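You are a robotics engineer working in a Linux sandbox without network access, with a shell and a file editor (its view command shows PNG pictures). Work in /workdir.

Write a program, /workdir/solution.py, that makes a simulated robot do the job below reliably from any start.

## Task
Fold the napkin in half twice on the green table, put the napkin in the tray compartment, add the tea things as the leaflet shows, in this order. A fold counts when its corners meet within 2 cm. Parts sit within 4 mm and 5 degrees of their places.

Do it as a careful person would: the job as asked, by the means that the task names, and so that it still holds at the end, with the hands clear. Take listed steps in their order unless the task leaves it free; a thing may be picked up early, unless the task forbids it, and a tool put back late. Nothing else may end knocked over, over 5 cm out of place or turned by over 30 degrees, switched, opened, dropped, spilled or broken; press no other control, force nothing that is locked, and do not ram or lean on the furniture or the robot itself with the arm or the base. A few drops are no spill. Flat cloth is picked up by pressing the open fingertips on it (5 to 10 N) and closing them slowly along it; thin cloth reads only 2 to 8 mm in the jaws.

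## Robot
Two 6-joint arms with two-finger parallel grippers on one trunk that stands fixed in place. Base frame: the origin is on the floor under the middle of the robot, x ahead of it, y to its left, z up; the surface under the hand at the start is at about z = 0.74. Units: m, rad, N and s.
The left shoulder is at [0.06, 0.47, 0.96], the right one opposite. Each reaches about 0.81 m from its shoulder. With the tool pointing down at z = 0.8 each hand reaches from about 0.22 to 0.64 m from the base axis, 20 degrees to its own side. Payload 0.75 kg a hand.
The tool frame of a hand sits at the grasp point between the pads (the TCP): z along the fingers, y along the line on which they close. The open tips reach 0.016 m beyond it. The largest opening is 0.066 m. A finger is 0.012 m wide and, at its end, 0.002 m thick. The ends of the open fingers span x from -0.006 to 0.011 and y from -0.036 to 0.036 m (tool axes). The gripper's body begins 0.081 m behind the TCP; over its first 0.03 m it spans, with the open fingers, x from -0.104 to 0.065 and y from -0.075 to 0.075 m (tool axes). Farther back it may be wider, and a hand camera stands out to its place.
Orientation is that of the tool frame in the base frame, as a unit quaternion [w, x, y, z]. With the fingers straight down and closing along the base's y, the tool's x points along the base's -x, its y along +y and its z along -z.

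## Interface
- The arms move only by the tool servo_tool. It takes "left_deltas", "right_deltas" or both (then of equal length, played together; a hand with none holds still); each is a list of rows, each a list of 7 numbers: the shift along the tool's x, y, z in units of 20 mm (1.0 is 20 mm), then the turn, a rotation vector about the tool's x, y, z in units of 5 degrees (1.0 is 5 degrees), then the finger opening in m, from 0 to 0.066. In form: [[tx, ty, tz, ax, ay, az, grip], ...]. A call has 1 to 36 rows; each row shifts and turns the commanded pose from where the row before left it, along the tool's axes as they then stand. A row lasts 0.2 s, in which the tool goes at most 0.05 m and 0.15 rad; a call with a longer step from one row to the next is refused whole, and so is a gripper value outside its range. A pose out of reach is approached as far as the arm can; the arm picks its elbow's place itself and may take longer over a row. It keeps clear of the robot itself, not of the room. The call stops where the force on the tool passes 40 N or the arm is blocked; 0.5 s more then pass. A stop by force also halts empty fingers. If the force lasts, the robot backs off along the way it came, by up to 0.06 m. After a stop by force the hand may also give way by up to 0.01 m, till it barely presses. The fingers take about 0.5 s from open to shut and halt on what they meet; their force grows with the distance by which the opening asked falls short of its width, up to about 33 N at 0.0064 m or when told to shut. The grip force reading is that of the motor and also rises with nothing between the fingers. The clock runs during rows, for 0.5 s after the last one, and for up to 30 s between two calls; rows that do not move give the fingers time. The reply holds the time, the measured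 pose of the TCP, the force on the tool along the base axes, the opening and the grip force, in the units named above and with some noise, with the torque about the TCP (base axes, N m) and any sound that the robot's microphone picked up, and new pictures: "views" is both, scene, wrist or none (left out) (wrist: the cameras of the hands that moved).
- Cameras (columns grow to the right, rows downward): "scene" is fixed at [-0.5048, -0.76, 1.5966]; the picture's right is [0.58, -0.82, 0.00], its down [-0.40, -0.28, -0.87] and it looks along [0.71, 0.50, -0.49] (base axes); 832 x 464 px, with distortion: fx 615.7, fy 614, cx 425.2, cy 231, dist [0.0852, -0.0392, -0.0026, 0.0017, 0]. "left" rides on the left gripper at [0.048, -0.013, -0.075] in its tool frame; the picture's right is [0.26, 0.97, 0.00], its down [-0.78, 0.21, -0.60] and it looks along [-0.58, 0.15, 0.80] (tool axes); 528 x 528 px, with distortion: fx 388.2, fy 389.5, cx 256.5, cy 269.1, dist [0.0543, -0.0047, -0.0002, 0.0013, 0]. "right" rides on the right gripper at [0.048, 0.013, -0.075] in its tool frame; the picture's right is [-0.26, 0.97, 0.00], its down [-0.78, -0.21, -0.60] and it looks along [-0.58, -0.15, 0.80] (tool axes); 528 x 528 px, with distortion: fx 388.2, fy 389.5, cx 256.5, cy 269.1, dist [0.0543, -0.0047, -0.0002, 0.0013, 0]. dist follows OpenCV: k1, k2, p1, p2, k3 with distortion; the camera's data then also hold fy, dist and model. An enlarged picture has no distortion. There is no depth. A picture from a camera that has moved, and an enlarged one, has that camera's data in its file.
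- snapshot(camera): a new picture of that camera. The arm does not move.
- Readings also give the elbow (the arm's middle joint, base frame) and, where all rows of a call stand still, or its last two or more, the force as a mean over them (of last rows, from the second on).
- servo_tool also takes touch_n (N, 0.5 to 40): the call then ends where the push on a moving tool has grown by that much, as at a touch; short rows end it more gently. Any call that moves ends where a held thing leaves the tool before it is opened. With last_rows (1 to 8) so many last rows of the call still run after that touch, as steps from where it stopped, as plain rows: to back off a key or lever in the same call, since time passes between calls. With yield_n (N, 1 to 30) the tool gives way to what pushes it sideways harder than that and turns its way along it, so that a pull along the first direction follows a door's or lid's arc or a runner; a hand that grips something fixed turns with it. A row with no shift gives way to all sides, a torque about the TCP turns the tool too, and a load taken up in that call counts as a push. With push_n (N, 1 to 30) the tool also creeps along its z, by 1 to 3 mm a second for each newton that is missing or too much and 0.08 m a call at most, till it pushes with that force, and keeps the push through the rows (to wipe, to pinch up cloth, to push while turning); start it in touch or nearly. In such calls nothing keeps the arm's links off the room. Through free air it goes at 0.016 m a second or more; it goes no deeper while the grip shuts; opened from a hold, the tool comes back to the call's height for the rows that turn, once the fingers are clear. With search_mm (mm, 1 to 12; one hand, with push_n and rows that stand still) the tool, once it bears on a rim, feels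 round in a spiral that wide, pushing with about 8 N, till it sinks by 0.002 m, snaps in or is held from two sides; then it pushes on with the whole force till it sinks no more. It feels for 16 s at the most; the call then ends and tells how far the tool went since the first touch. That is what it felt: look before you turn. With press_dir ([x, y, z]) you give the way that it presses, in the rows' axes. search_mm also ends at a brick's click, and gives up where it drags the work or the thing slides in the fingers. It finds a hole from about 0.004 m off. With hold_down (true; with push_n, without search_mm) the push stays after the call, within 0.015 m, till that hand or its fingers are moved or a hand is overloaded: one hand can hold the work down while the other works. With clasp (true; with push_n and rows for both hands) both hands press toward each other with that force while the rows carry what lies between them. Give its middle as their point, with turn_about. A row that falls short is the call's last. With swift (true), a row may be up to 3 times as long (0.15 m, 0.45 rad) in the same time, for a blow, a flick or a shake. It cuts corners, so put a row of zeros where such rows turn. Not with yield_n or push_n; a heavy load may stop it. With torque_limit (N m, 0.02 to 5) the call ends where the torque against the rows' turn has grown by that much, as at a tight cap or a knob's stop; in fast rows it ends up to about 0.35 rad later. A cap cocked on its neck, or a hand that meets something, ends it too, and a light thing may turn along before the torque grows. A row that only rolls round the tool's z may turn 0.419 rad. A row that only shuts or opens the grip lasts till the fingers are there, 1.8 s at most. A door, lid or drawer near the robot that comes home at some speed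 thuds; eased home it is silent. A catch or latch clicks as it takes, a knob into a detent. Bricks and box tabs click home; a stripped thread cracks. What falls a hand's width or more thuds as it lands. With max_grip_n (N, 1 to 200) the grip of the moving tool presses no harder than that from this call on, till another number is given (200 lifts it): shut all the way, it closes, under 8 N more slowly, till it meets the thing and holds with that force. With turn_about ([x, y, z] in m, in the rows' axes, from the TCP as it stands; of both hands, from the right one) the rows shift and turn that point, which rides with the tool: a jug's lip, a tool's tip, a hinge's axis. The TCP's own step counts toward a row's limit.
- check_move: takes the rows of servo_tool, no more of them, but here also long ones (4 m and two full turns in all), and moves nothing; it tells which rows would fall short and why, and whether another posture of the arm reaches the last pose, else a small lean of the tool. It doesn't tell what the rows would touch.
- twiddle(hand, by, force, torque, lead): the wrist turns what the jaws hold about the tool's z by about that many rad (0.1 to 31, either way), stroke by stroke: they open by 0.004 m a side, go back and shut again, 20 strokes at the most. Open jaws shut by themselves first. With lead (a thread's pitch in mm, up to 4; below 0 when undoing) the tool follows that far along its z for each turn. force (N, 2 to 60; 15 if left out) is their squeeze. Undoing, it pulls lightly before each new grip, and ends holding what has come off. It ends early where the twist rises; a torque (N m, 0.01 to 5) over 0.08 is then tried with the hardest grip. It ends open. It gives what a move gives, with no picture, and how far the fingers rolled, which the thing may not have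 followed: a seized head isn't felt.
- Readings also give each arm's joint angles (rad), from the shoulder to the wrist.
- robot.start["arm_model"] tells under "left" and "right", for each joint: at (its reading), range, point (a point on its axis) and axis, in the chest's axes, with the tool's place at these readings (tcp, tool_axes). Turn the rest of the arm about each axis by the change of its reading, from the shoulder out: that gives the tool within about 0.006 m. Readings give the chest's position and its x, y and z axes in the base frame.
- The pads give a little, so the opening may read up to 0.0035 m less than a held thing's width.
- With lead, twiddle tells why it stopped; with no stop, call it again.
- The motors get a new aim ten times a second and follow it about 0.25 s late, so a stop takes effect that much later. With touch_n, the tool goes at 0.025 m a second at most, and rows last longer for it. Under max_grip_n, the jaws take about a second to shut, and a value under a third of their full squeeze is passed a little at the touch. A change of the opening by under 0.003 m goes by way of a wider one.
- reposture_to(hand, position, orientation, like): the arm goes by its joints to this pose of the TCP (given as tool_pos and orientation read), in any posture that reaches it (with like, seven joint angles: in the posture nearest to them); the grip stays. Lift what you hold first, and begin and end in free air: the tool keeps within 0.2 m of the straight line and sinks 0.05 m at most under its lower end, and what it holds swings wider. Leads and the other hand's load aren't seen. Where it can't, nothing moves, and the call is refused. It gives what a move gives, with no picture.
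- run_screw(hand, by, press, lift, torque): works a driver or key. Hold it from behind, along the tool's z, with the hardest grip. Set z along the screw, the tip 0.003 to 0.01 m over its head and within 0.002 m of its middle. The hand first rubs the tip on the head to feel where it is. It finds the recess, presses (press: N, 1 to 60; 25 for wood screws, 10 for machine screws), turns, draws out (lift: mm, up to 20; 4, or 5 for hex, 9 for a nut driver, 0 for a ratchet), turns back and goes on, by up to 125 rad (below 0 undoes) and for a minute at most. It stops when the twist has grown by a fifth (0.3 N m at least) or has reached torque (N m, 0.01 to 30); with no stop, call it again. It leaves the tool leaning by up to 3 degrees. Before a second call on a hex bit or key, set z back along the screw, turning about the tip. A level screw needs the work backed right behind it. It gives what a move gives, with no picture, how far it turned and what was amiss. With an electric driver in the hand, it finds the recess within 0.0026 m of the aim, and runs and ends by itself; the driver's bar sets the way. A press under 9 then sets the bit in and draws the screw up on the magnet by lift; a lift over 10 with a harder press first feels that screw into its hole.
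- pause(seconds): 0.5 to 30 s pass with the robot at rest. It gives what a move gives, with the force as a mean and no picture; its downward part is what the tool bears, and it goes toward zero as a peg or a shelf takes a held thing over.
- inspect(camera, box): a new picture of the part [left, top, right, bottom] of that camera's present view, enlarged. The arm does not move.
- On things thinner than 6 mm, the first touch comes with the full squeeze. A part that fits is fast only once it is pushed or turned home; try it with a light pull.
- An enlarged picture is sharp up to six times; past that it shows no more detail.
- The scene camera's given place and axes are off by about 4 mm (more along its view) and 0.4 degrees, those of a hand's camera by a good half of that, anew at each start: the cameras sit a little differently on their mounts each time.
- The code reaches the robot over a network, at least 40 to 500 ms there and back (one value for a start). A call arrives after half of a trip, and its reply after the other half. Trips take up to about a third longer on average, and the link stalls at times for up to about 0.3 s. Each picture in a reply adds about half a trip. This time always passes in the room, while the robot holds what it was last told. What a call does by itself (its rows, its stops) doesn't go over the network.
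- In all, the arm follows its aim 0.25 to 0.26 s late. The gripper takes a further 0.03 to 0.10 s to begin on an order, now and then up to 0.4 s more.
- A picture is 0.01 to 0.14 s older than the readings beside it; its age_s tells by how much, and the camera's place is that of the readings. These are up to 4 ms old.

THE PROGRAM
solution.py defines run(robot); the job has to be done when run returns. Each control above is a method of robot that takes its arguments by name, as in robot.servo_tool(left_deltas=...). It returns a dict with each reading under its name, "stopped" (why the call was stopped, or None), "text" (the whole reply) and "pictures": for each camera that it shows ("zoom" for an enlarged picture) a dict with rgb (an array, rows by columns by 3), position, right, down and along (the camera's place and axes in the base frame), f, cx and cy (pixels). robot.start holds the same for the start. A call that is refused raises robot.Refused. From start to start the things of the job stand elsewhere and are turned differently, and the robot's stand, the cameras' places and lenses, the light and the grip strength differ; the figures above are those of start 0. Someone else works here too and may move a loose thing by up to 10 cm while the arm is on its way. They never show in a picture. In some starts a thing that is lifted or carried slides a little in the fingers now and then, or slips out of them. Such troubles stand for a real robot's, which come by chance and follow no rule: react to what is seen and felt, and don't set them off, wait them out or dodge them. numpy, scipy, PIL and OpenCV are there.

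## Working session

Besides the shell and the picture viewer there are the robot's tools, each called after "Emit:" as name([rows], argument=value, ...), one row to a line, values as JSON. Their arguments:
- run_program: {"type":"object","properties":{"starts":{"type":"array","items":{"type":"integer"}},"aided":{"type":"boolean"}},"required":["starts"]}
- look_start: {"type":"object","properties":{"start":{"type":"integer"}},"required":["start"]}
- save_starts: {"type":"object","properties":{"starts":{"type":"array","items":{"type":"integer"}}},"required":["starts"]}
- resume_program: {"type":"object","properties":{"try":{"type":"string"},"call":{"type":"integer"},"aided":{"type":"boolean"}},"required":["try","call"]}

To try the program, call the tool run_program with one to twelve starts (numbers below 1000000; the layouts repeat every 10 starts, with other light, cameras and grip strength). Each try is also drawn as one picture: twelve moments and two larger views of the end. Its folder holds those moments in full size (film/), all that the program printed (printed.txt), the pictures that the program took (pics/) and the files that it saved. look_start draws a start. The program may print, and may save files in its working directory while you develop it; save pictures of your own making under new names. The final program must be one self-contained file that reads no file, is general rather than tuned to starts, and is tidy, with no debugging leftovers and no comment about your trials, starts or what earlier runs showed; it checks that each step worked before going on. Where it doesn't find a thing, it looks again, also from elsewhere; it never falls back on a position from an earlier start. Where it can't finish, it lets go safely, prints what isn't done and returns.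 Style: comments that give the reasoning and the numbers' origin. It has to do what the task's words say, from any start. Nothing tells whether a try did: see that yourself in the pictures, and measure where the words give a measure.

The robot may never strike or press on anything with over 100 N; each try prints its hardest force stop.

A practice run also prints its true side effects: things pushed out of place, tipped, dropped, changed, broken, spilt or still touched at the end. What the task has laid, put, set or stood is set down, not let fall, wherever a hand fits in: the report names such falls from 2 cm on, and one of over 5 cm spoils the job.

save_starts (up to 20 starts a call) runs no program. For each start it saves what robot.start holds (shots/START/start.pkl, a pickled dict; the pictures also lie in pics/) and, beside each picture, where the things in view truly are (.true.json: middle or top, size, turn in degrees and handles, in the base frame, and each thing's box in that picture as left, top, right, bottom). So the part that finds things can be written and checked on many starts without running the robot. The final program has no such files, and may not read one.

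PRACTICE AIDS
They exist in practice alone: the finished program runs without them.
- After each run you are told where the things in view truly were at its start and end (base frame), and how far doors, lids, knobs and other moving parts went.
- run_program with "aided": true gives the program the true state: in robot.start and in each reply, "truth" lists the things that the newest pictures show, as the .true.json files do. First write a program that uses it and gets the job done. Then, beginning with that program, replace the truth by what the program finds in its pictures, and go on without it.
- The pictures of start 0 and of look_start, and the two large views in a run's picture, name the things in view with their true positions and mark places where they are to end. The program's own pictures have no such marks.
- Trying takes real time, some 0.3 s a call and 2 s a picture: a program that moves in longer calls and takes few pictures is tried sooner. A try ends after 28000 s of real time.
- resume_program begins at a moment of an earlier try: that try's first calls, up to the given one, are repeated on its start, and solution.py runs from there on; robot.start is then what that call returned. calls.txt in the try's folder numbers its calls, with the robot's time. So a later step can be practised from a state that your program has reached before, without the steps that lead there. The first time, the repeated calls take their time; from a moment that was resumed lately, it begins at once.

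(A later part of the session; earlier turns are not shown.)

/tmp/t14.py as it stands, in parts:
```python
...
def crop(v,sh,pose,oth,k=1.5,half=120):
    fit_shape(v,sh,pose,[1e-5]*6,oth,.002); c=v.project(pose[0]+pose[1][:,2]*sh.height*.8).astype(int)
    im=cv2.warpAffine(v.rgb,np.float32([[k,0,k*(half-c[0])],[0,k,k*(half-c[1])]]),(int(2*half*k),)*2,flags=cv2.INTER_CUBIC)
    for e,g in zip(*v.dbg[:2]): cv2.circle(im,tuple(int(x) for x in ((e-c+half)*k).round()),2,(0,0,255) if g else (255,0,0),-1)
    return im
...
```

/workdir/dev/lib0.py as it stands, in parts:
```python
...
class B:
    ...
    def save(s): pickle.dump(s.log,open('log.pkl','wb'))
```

Emit:
run_program(starts=[250,251,252,253,254,255,256,257,258,259])

```text
start 250: the program ran to its end; ended at 649 s after 343 calls; force stops 0; side effects: none; picture: runs/110_start250/film.png
truly, at the start (base frame, m): napkin middle [0.474, 0.04, 0.74], its own corners [[0.306, 0.191, 0.74], [0.323, -0.128, 0.74], [0.642, -0.111, 0.74], [0.625, 0.208, 0.74]], 100% lying open; green table top [0.614, 0.0, 0.74], turned -90.0 degrees; tray compartment top [0.418, -0.315, 0.746], turned -90.0 degrees; pink tea beaker middle [0.647, 0.395, 0.785], turned -105.0 degrees; steel tea strainer middle [0.472, 0.388, 0.773], turned -102.0 degrees; panda lid middle [0.336, 0.434, 0.759], turned -76.0 degrees; green tea caddy middle [0.578, 0.282, 0.771], turned -62.0 degrees; yellow sugar pot middle [0.427, 0.282, 0.766], turned -114.0 degrees; yellow sugar lid middle [0.343, 0.269, 0.755], turned -60.0 degrees
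truly, at the end (base frame, m): napkin middle [0.417, -0.308, 0.752], its own corners [[0.479, -0.237, 0.747], [0.478, -0.24, 0.747], [0.479, -0.239, 0.746], [0.477, -0.247, 0.746]], 17% lying open; green table top [0.614, 0.0, 0.74], turned -90.0 degrees; tray compartment top [0.419, -0.315, 0.746], turned -90.0 degrees; pink tea beaker middle [0.584, -0.232, 0.791], turned 180.0 degrees; steel tea strainer middle [0.585, -0.233, 0.819], turned -179.0 degrees; panda lid middle [0.585, -0.234, 0.864], turned -91.0 degrees; green tea caddy middle [0.585, -0.317, 0.777], turned -107.0 degrees; yellow sugar pot middle [0.583, -0.397, 0.772], turned -165.0 degrees; yellow sugar lid middle [0.583, -0.397, 0.806], turned -134.0 degrees; bamboo tea tray middle [0.467, -0.315, 0.752], turned -90.0 degrees
The napkin is folded and in the tray, and so are the tea things.

start 251: the program ran to its end; ended at 564 s after 302 calls; force stops 0; side effects: none; picture: runs/110_start251/film.png
truly, at the start (base frame, m): napkin middle [0.474, 0.04, 0.74], its own corners [[0.306, 0.191, 0.74], [0.323, -0.128, 0.74], [0.642, -0.111, 0.74], [0.625, 0.208, 0.74]], 100% lying open; green table top [0.614, 0.0, 0.74], turned -90.0 degrees; tray compartment top [0.418, -0.315, 0.746], turned -90.0 degrees; pink tea beaker middle [0.69, 0.318, 0.785], turned -56.0 degrees; steel tea strainer middle [0.537, 0.449, 0.773], turned -92.0 degrees; panda lid middle [0.315, 0.407, 0.759], turned -72.0 degrees; green tea caddy middle [0.692, 0.176, 0.771], turned -94.0 degrees; yellow sugar pot middle [0.556, 0.322, 0.766], turned -77.0 degrees; yellow sugar lid middle [0.475, 0.318, 0.755], turned -106.0 degrees; bamboo tea tray middle [0.466, -0.315, 0.752], turned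 -90.0 degrees
truly, at the end (base frame, m): napkin middle [0.412, -0.319, 0.75], its own corners [[0.474, -0.241, 0.749], [0.465, -0.238, 0.746], [0.473, -0.242, 0.746], [0.473, -0.243, 0.749]], 20% lying open; green table top [0.614, 0.0, 0.74], turned -90.0 degrees; tray compartment top [0.421, -0.317, 0.746], turned -89.0 degrees; pink tea beaker middle [0.586, -0.232, 0.791], turned -130.0 degrees; steel tea strainer middle [0.585, -0.232, 0.819], turned 177.0 degrees; panda lid middle [0.585, -0.231, 0.864], turned -89.0 degrees; green tea caddy middle [0.586, -0.318, 0.777], turned -109.0 degrees; yellow sugar pot middle [0.587, -0.397, 0.772], turned -134.0 degrees; yellow sugar lid middle [0.587, -0.396, 0.806], turned 164.0 degrees; bamboo tea tray middle [0.469, -0.316, 0.752], turned -89.0 degrees
The napkin is folded and in the tray, and so are the tea things.

start 252: the program ran to its end; ended at 535 s after 279 calls; force stops 0; side effects: none; picture: runs/110_start252/film.png
truly, at the start (base frame, m): napkin middle [0.474, 0.04, 0.74], its own corners [[0.306, 0.191, 0.74], [0.323, -0.128, 0.74], [0.642, -0.111, 0.74], [0.625, 0.208, 0.74]], 100% lying open; green table top [0.614, 0.0, 0.74], turned -90.0 degrees; tray compartment top [0.418, -0.315, 0.746], turned -90.0 degrees; pink tea beaker middle [0.648, 0.398, 0.785], turned -102.0 degrees; steel tea strainer middle [0.431, 0.388, 0.773], turned -56.0 degrees; panda lid middle [0.322, 0.419, 0.759], turned -69.0 degrees; green tea caddy middle [0.679, 0.177, 0.771], turned -85.0 degrees; yellow sugar pot middle [0.558, 0.32, 0.766], turned -127.0 degrees; yellow sugar lid middle [0.328, 0.297, 0.755], turned -123.0 degrees
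truly, at the end (base frame, m): napkin middle [0.416, -0.319, 0.75], its own corners [[0.479, -0.233, 0.747], [0.485, -0.243, 0.747], [0.485, -0.243, 0.746], [0.476, -0.242, 0.748]], 21% lying open; green table top [0.614, 0.0, 0.74], turned -90.0 degrees; tray compartment top [0.42, -0.316, 0.746], turned -90.0 degrees; pink tea beaker middle [0.585, -0.234, 0.791], turned -179.0 degrees; steel tea strainer middle [0.584, -0.235, 0.819], turned -131.0 degrees; panda lid middle [0.585, -0.234, 0.864], turned -90.0 degrees; green tea caddy middle [0.586, -0.318, 0.777], turned -130.0 degrees; yellow sugar pot middle [0.586, -0.398, 0.772], turned 172.0 degrees; yellow sugar lid middle [0.585, -0.398, 0.806], turned 161.0 degrees; bamboo tea tray middle [0.468, -0.316, 0.752], turned -90.0 degrees
The napkin is folded and in the tray, and so are the tea things.

start 253: the program ran to its end; ended at 583 s after 302 calls; force stops 0; side effects: none; picture: runs/110_start253/film.png
truly, at the start (base frame, m): napkin middle [0.474, 0.04, 0.74], its own corners [[0.306, 0.191, 0.74], [0.323, -0.128, 0.74], [0.642, -0.111, 0.74], [0.625, 0.208, 0.74]], 100% lying open; green table top [0.614, 0.0, 0.74], turned -90.0 degrees; tray compartment top [0.418, -0.315, 0.746], turned -90.0 degrees; pink tea beaker middle [0.556, 0.408, 0.785], turned -96.0 degrees; steel tea strainer middle [0.455, 0.405, 0.773], turned -81.0 degrees; panda lid middle [0.361, 0.439, 0.759], turned -78.0 degrees; green tea caddy middle [0.701, 0.286, 0.771], turned -100.0 degrees; yellow sugar pot middle [0.455, 0.327, 0.766], turned -74.0 degrees; yellow sugar lid middle [0.329, 0.306, 0.755], turned -61.0 degrees; bamboo tea tray middle [0.466, -0.315, 0.752], turned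 -90.0 degrees
truly, at the end (base frame, m): napkin middle [0.412, -0.312, 0.751], its own corners [[0.456, -0.23, 0.746], [0.467, -0.233, 0.747], [0.466, -0.233, 0.746], [0.46, -0.238, 0.747]], 18% lying open; green table top [0.614, 0.0, 0.74], turned -90.0 degrees; tray compartment top [0.419, -0.314, 0.746], turned -90.0 degrees; pink tea beaker middle [0.586, -0.231, 0.791], turned -172.0 degrees; steel tea strainer middle [0.585, -0.232, 0.819], turned -161.0 degrees; panda lid middle [0.583, -0.232, 0.864], turned -89.0 degrees; green tea caddy middle [0.584, -0.316, 0.777], turned -147.0 degrees; yellow sugar pot middle [0.582, -0.397, 0.772], turned -131.0 degrees; yellow sugar lid middle [0.583, -0.396, 0.806], turned -136.0 degrees; bamboo tea tray middle [0.467, -0.314, 0.752], turned -90.0 degrees
The napkin is folded and in the tray, and so are the tea things.

start 254: the program ran to its end; ended at 524 s after 286 calls; force stops 0; side effects: none; picture: runs/110_start254/film.png
truly, at the start (base frame, m): napkin middle [0.474, 0.04, 0.74], its own corners [[0.306, 0.191, 0.74], [0.323, -0.128, 0.74], [0.642, -0.112, 0.74], [0.625, 0.208, 0.74]], 100% lying open; green table top [0.614, 0.0, 0.74], turned -90.0 degrees; tray compartment top [0.418, -0.315, 0.746], turned -90.0 degrees; pink tea beaker middle [0.71, 0.292, 0.785], turned -128.0 degrees; steel tea strainer middle [0.466, 0.376, 0.773], turned -95.0 degrees; panda lid middle [0.334, 0.383, 0.759], turned -76.0 degrees; green tea caddy middle [0.618, 0.296, 0.771], turned -114.0 degrees; yellow sugar pot middle [0.498, 0.294, 0.766], turned -117.0 degrees; yellow sugar lid middle [0.408, 0.267, 0.755], turned -85.0 degrees; bamboo tea tray middle [0.466, -0.315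, 0.752], turned -90.0 degrees; pink sticker tin middle [0.384, 1.035, 0.748], turned -6.0 degrees
truly, at the end (base frame, m): napkin middle [0.406, -0.313, 0.749], its own corners [[0.473, -0.234, 0.747], [0.476, -0.233, 0.747], [0.472, -0.23, 0.746], [0.473, -0.24, 0.748]], 21% lying open; green table top [0.614, 0.0, 0.74], turned -90.0 degrees; tray compartment top [0.417, -0.316, 0.746], turned -90.0 degrees; pink tea beaker middle [0.584, -0.234, 0.791], turned 154.0 degrees; steel tea strainer middle [0.583, -0.235, 0.819], turned -170.0 degrees; panda lid middle [0.584, -0.236, 0.864], turned -89.0 degrees; green tea caddy middle [0.583, -0.319, 0.777], turned -178.0 degrees; yellow sugar pot middle [0.582, -0.399, 0.772], turned -164.0 degrees; yellow sugar lid middle [0.583, -0.399, 0.806], turned -160.0 degrees; bamboo tea tray middle [0.465, -0.316, 0.752], turned -90.0 degrees
The napkin is folded and in the tray, and so are the tea things.

start 255: the program ran to its end; ended at 600 s after 335 calls; force stops 0; side effects: none; picture: runs/110_start255/film.png
truly, at the start (base frame, m): napkin middle [0.474, 0.04, 0.74], its own corners [[0.306, 0.191, 0.74], [0.323, -0.128, 0.74], [0.642, -0.112, 0.74], [0.625, 0.208, 0.74]], 100% lying open; green table top [0.614, 0.0, 0.74], turned -90.0 degrees; pink tea beaker middle [0.688, 0.423, 0.785], turned -65.0 degrees; steel tea strainer middle [0.447, 0.383, 0.773], turned -95.0 degrees; panda lid middle [0.341, 0.452, 0.759], turned -100.0 degrees; green tea caddy middle [0.634, 0.325, 0.771], turned -69.0 degrees; yellow sugar pot middle [0.551, 0.292, 0.766], turned -107.0 degrees; yellow sugar lid middle [0.313, 0.313, 0.755], turned -55.0 degrees; bamboo tea tray middle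 [0.466, -0.315, 0.752], turned -90.0 degrees
truly, at the end (base frame, m): napkin middle [0.412, -0.314, 0.751], its own corners [[0.482, -0.235, 0.747], [0.485, -0.243, 0.746], [0.482, -0.242, 0.746], [0.481, -0.242, 0.748]], 20% lying open; green table top [0.614, 0.0, 0.74], turned -90.0 degrees; tray compartment top [0.417, -0.316, 0.746], turned -90.0 degrees; pink tea beaker middle [0.583, -0.233, 0.791], turned -143.0 degrees; steel tea strainer middle [0.584, -0.235, 0.819], turned -166.0 degrees; panda lid middle [0.585, -0.235, 0.864], turned -90.0 degrees; green tea caddy middle [0.583, -0.318, 0.777], turned -128.0 degrees; yellow sugar pot middle [0.581, -0.398, 0.772], turned -165.0 degrees; yellow sugar lid middle [0.581, -0.398, 0.806], turned -129.0 degrees; bamboo tea tray middle [0.465, -0.316, 0.752], turned -90.0 degrees
The napkin is folded and in the tray, and so are the tea things.

start 256: the program ran to its end; ended at 527 s after 293 calls; force stops 0; side effects: none; picture: runs/110_start256/film.png
truly, at the start (base frame, m): napkin middle [0.474, 0.04, 0.74], its own corners [[0.306, 0.191, 0.74], [0.323, -0.128, 0.74], [0.642, -0.112, 0.74], [0.625, 0.208, 0.74]], 100% lying open; green table top [0.614, 0.0, 0.74], turned -90.0 degrees; tray compartment top [0.418, -0.315, 0.746], turned -90.0 degrees; pink tea beaker middle [0.613, 0.382, 0.785], turned -85.0 degrees; steel tea strainer middle [0.499, 0.394, 0.773], turned -53.0 degrees; panda lid middle [0.314, 0.399, 0.759], turned -66.0 degrees; green tea caddy middle [0.637, 0.272, 0.771], turned -109.0 degrees; yellow sugar pot middle [0.549, 0.305, 0.766], turned -92.0 degrees; yellow sugar lid middle [0.319, 0.262, 0.755], turned -98.0 degrees; bamboo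 tea tray middle [0.466, -0.315, 0.752], turned -90.0 degrees
truly, at the end (base frame, m): napkin middle [0.409, -0.319, 0.751], its own corners [[0.467, -0.239, 0.746], [0.467, -0.243, 0.746], [0.474, -0.243, 0.746], [0.472, -0.245, 0.747]], 20% lying open; green table top [0.614, 0.0, 0.74], turned -90.0 degrees; tray compartment top [0.418, -0.317, 0.746], turned -90.0 degrees; pink tea beaker middle [0.583, -0.233, 0.791], turned -163.0 degrees; steel tea strainer middle [0.584, -0.233, 0.819], turned -131.0 degrees; panda lid middle [0.585, -0.232, 0.864], turned -90.0 degrees; green tea caddy middle [0.583, -0.318, 0.777], turned -168.0 degrees; yellow sugar pot middle [0.582, -0.398, 0.772], turned -153.0 degrees; yellow sugar lid middle [0.582, -0.398, 0.806], turned -158.0 degrees; bamboo tea tray middle [0.466, -0.316, 0.752], turned -90.0 degrees
The napkin is folded and in the tray, and so are the tea things.

start 257: the program ran to its end; ended at 583 s after 284 calls; force stops 0; side effects: none; picture: runs/110_start257/film.png
truly, at the start (base frame, m): napkin middle [0.474, 0.04, 0.74], its own corners [[0.306, 0.191, 0.74], [0.323, -0.128, 0.74], [0.642, -0.111, 0.74], [0.625, 0.208, 0.74]], 100% lying open; green table top [0.614, 0.0, 0.74], turned -90.0 degrees; tray compartment top [0.418, -0.315, 0.746], turned -90.0 degrees; pink tea beaker middle [0.653, 0.32, 0.785], turned -66.0 degrees; steel tea strainer middle [0.476, 0.462, 0.773], turned -65.0 degrees; panda lid middle [0.352, 0.458, 0.759], turned -77.0 degrees; green tea caddy middle [0.695, 0.219, 0.771], turned -115.0 degrees; yellow sugar pot middle [0.52, 0.311, 0.766], turned -124.0 degrees; yellow sugar lid middle [0.407, 0.279, 0.755], turned -113.0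 degrees; bamboo tea tray middle [0.466, -0.315, 0.752], turned -90.0 degrees
truly, at the end (base frame, m): napkin middle [0.418, -0.312, 0.751], its own corners [[0.491, -0.235, 0.748], [0.485, -0.238, 0.747], [0.489, -0.24, 0.746], [0.492, -0.245, 0.749]], 19% lying open; green table top [0.614, 0.0, 0.74], turned -90.0 degrees; tray compartment top [0.418, -0.316, 0.746], turned -90.0 degrees; pink tea beaker middle [0.583, -0.233, 0.791], turned -142.0 degrees; steel tea strainer middle [0.584, -0.232, 0.819], turned -154.0 degrees; panda lid middle [0.583, -0.231, 0.864], turned -90.0 degrees; green tea caddy middle [0.584, -0.317, 0.777], turned -175.0 degrees; yellow sugar pot middle [0.583, -0.398, 0.772], turned 173.0 degrees; yellow sugar lid middle [0.583, -0.398, 0.806], turned -179.0 degrees; bamboo tea tray middle [0.466, -0.316, 0.752], turned -90.0 degrees
The napkin is folded and in the tray, and so are the tea things.

start 258: the program ran to its end; ended at 615 s after 299 calls; force stops 0; side effects: none; picture: runs/110_start258/film.png
truly, at the start (base frame, m): napkin middle [0.524, 0.04, 0.74], its own corners [[0.356, 0.191, 0.74], [0.373, -0.128, 0.74], [0.692, -0.111, 0.74], [0.675, 0.208, 0.74]], 100% lying open; green table top [0.664, 0.0, 0.74], turned -90.0 degrees; tray compartment top [0.468, -0.315, 0.746], turned -90.0 degrees; pink tea beaker middle [0.713, 0.335, 0.785], turned -111.0 degrees; steel tea strainer middle [0.618, 0.33, 0.773], turned -75.0 degrees; panda lid middle [0.39, 0.447, 0.759], turned -68.0 degrees; green tea caddy middle [0.643, 0.245, 0.771], turned -85.0 degrees; yellow sugar pot middle [0.53, 0.33, 0.766], turned -115.0 degrees; yellow sugar lid middle [0.438, 0.332, 0.755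], turned -86.0 degrees
truly, at the end (base frame, m): napkin middle [0.461, -0.318, 0.749], its own corners [[0.523, -0.229, 0.747], [0.526, -0.236, 0.747], [0.521, -0.234, 0.746], [0.52, -0.236, 0.748]], 21% lying open; green table top [0.664, 0.0, 0.74], turned -90.0 degrees; tray compartment top [0.468, -0.314, 0.746], turned -90.0 degrees; pink tea beaker middle [0.634, -0.233, 0.791], turned 172.0 degrees; steel tea strainer middle [0.633, -0.234, 0.819], turned -149.0 degrees; panda lid middle [0.633, -0.233, 0.864], turned -90.0 degrees; green tea caddy middle [0.634, -0.317, 0.777], turned -115.0 degrees; yellow sugar pot middle [0.634, -0.397, 0.772], turned -176.0 degrees; yellow sugar lid middle [0.634, -0.397, 0.806], turned -160.0 degrees; bamboo tea tray middle [0.516, -0.315, 0.752], turned -90.0 degrees
The napkin is folded and in the tray, and so are the tea things.

start 259: the program ran to its end; ended at 551 s after 296 calls; force stops 0; side effects: none; picture: runs/110_start259/film.png
truly, at the start (base frame, m): napkin middle [0.474, 0.04, 0.74], its own corners [[0.306, 0.191, 0.74], [0.323, -0.128, 0.74], [0.642, -0.112, 0.74], [0.625, 0.208, 0.74]], 100% lying open; green table top [0.614, 0.0, 0.74], turned -90.0 degrees; tray compartment top [0.418, -0.315, 0.746], turned -90.0 degrees; pink tea beaker middle [0.564, 0.424, 0.785], turned -96.0 degrees; steel tea strainer middle [0.458, 0.449, 0.773], turned -102.0 degrees; panda lid middle [0.45, 0.297, 0.759], turned -70.0 degrees; green tea caddy middle [0.674, 0.174, 0.771], turned -107.0 degrees; yellow sugar pot middle [0.569, 0.339, 0.766], turned -99.0 degrees; yellow sugar lid middle [0.317, 0.316, 0.755], turned -110.0 degrees; bamboo tea tray middle [0.466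, -0.315, 0.752], turned -90.0 degrees
truly, at the end (base frame, m): napkin middle [0.42, -0.319, 0.751], its own corners [[0.489, -0.238, 0.747], [0.49, -0.248, 0.747], [0.487, -0.248, 0.746], [0.487, -0.243, 0.747]], 20% lying open; green table top [0.614, 0.0, 0.74], turned -90.0 degrees; tray compartment top [0.422, -0.314, 0.746], turned -89.0 degrees; pink tea beaker middle [0.587, -0.23, 0.791], turned 175.0 degrees; steel tea strainer middle [0.588, -0.23, 0.819], turned 168.0 degrees; panda lid middle [0.587, -0.23, 0.864], turned -90.0 degrees; green tea caddy middle [0.588, -0.315, 0.777], turned -167.0 degrees; yellow sugar pot middle [0.589, -0.395, 0.772], turned -160.0 degrees; yellow sugar lid middle [0.589, -0.394, 0.806], turned 174.0 degrees; bamboo tea tray middle [0.47, -0.314, 0.752], turned -89.0 degrees
The napkin is folded and in the tray, and so are the tea things.
```

```bash
cd /workdir && cmp solution.py dev/final_110.py && echo same && wc -l solution.py && python -m py_compile solution.py && grep -nE "open\(|pickle|imwrite|\.save\(|truth|imread" solution.py; ls runs | tail -12; for s in 250 251 252 253 254 255 256 257 258 259; do echo "== $s"; cat runs/110_start$s/printed.txt; wc -l < runs/110_start$s/calls.txt; done; ls runs/110_start250
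```

```text
same
1871 solution.py
108_start248
109_start239
110_start250
110_start251
110_start252
110_start253
110_start254
110_start255
110_start256
110_start257
110_start258
110_start259
== 250
The napkin is folded and in the tray, and so are the tea things.
343
== 251
The napkin is folded and in the tray, and so are the tea things.
302
== 252
The napkin is folded and in the tray, and so are the tea things.
279
== 253
The napkin is folded and in the tray, and so are the tea things.
302
== 254
The napkin is folded and in the tray, and so are the tea things.
286
== 255
The napkin is folded and in the tray, and so are the tea things.
335
== 256
The napkin is folded and in the tray, and so are the tea things.
293
== 257
The napkin is folded and in the tray, and so are the tea things.
284
== 258
The napkin is folded and in the tray, and so are the tea things.
299
== 259
The napkin is folded and in the tray, and so are the tea things.
296
calls.txt
film
film.png
pics
printed.txt
solution.py
```

View /workdir/runs/110_start250/film.png

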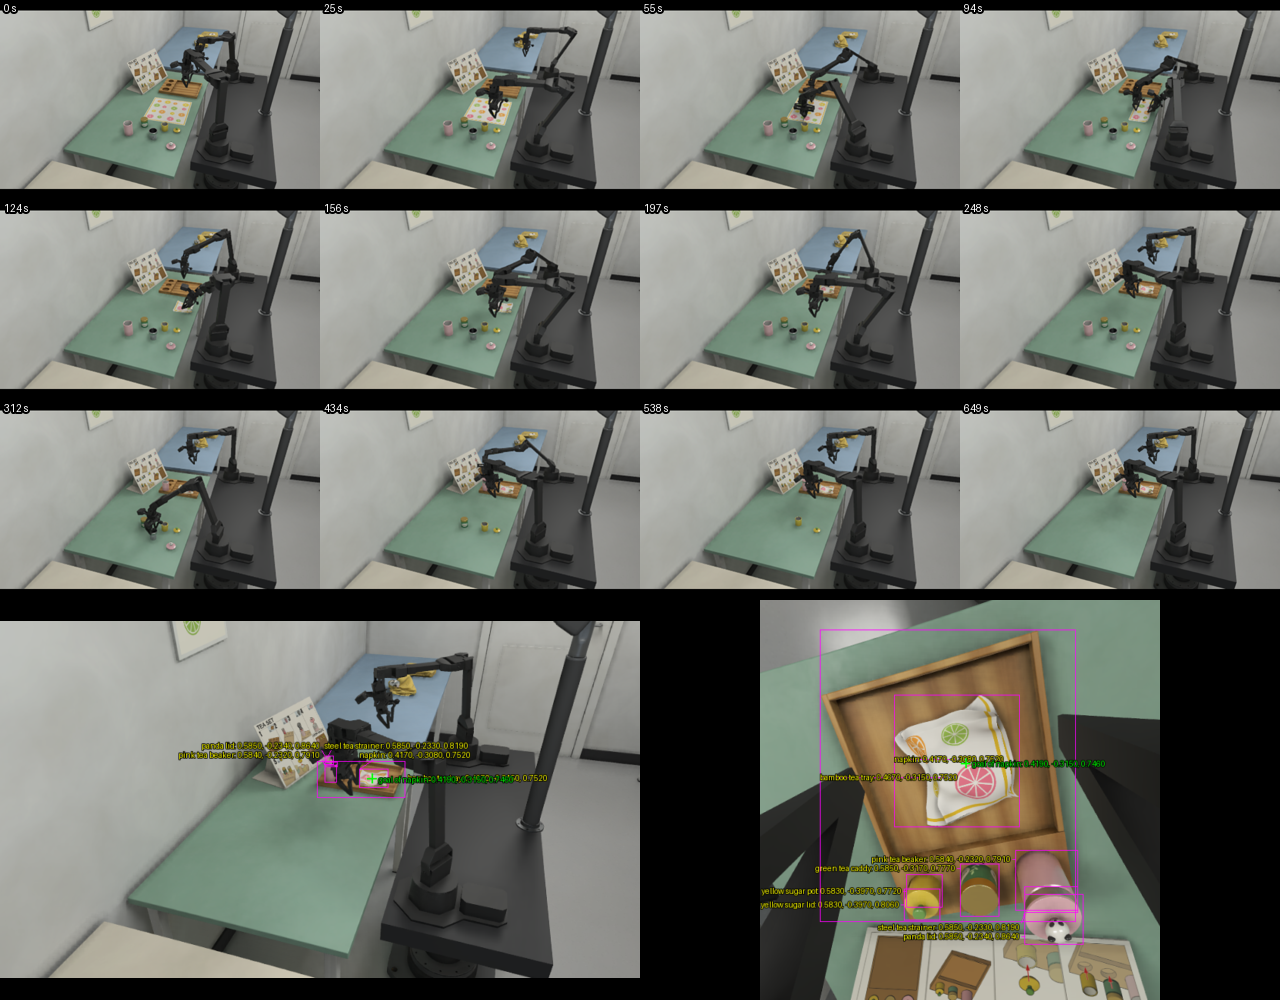

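View /workdir/runs/110_start255/film.png

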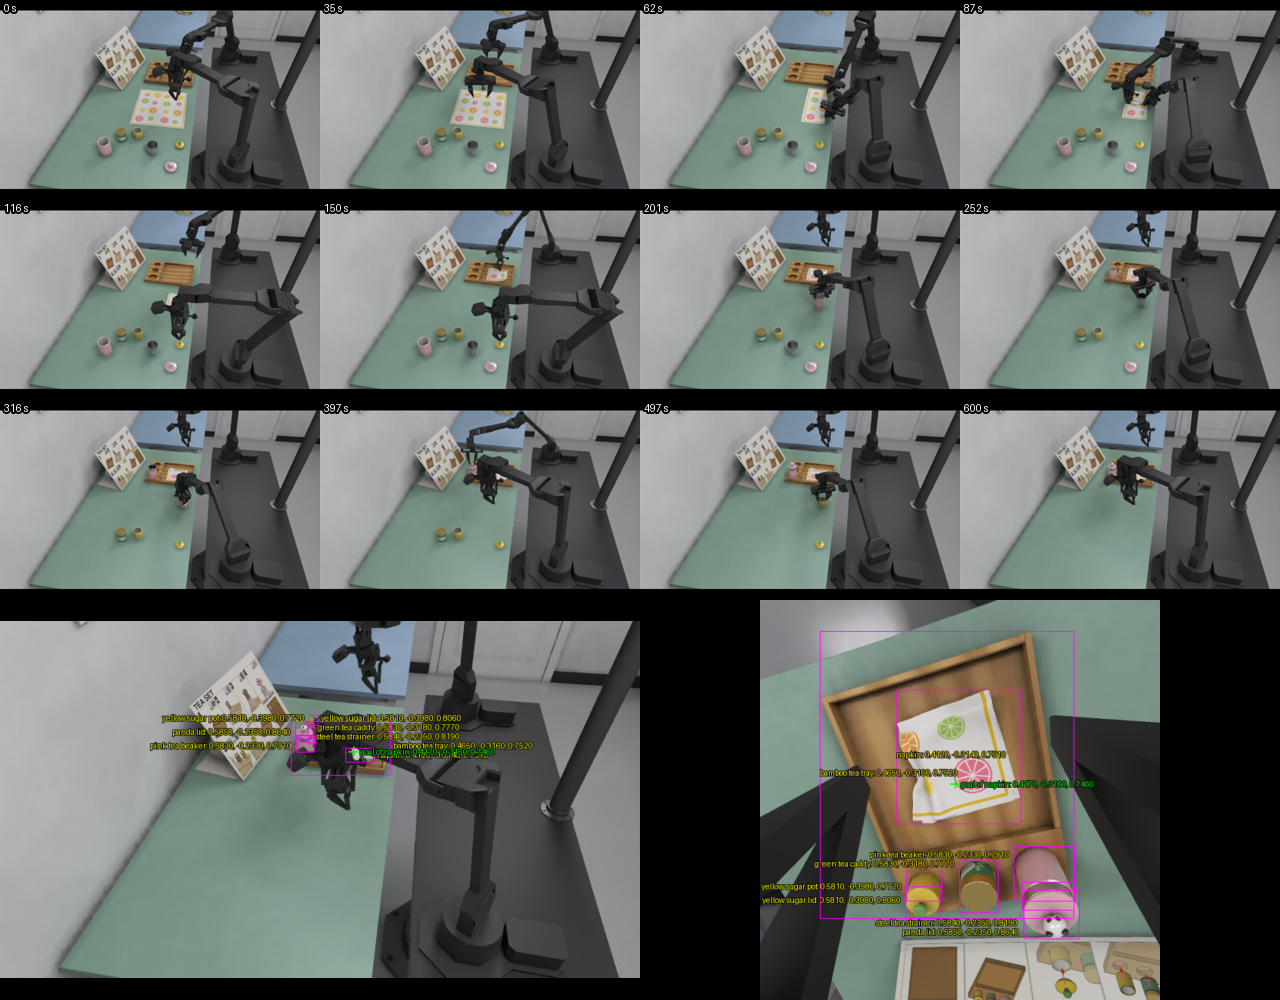

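```bash
cd /workdir && head -5 runs/110_start250/calls.txt | cut -c1-300; echo; for s in 250 251 252 253 254 255 256 257 258 259; do echo "== $s"; grep -niE "slip|left the|leaves|thud|stopp|fell|drop" runs/110_start$s/calls.txt | cut -c1-200 | head -8; done; ls runs/110_start250/film; python - <<'E'
from PIL import Image, ImageDraw
W=Image.new('RGB',(2000,800))
for i,s in enumerate(range(250,260)):
    im=Image.open(f'runs/110_start{s}/film.png').convert('RGB').crop((760,600,1160,1000))
    ImageDraw.Draw(im).text((5,5),str(s),fill=(255,0,0))
    W.paste(im,((i%5)*400,(i//5)*400))
W.save('dev/ends_110.png')
E
```

```text
1 2.5 s servo_tool
2 2.7 s snapshot
3 4.9 s servo_tool
4 5.1 s snapshot
5 5.3 s snapshot

== 250
== 251
== 252
== 253
== 254
== 255
== 256
== 257
== 258
== 259
00_0s.png
01_25s.png
02_55s.png
03_94s.png
04_124s.png
05_156s.png
06_197s.png
07_248s.png
08_312s.png
09_434s.png
10_538s.png
11_649s.png
```

View /workdir/dev/ends_110.png

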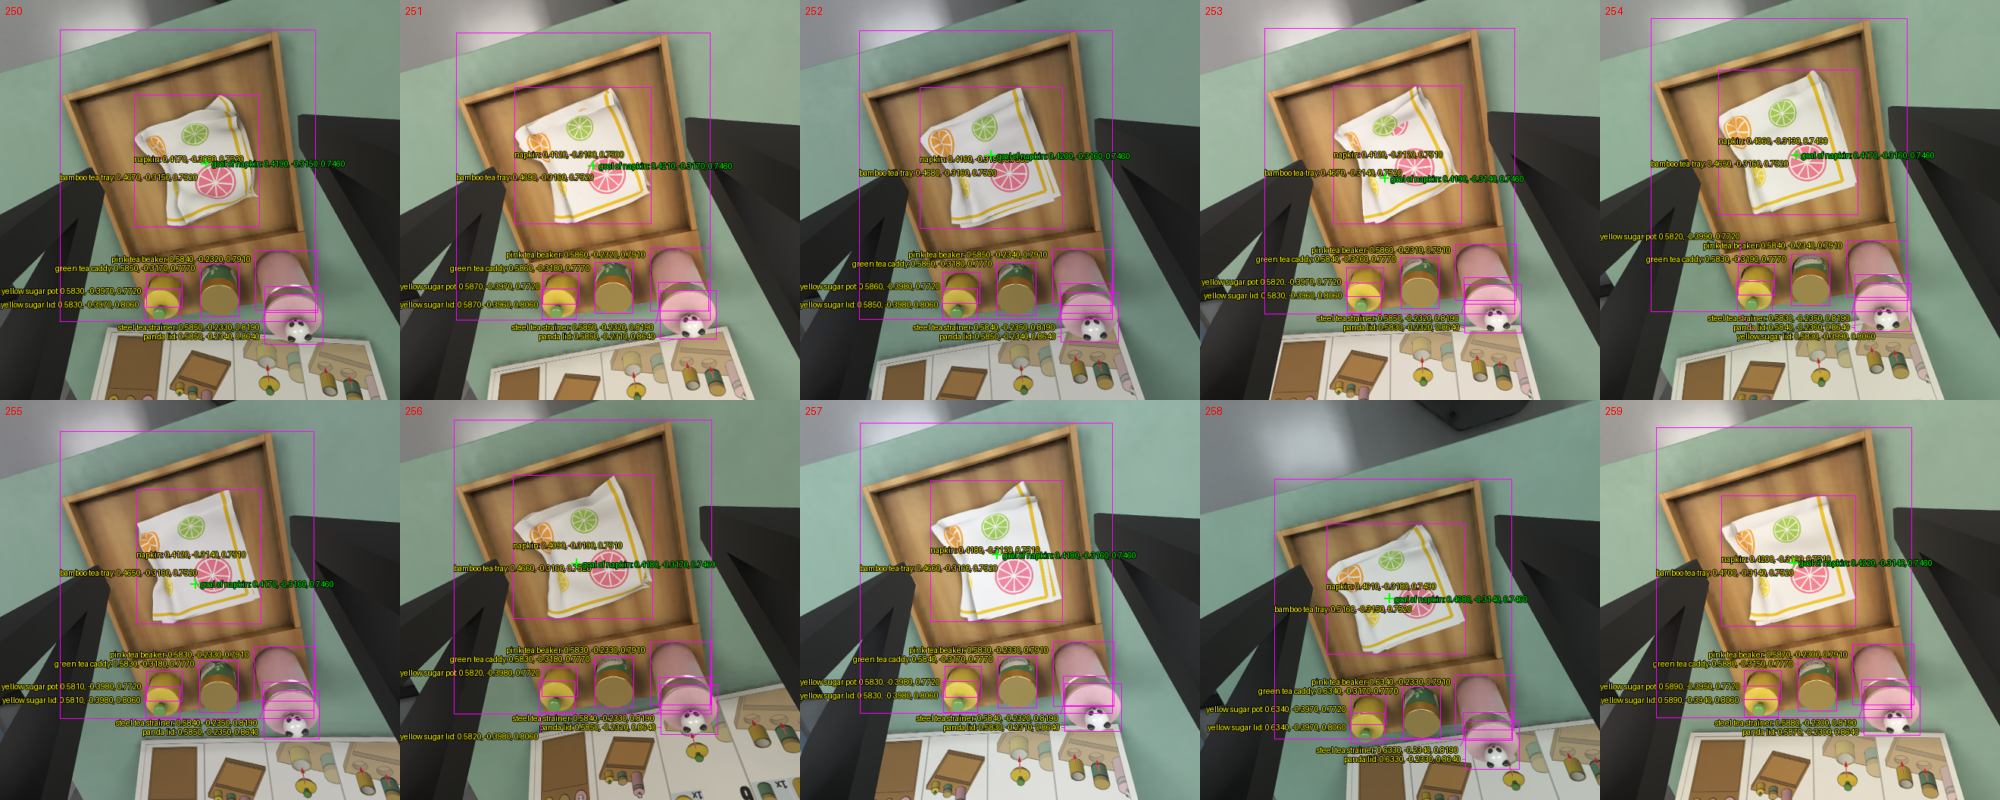

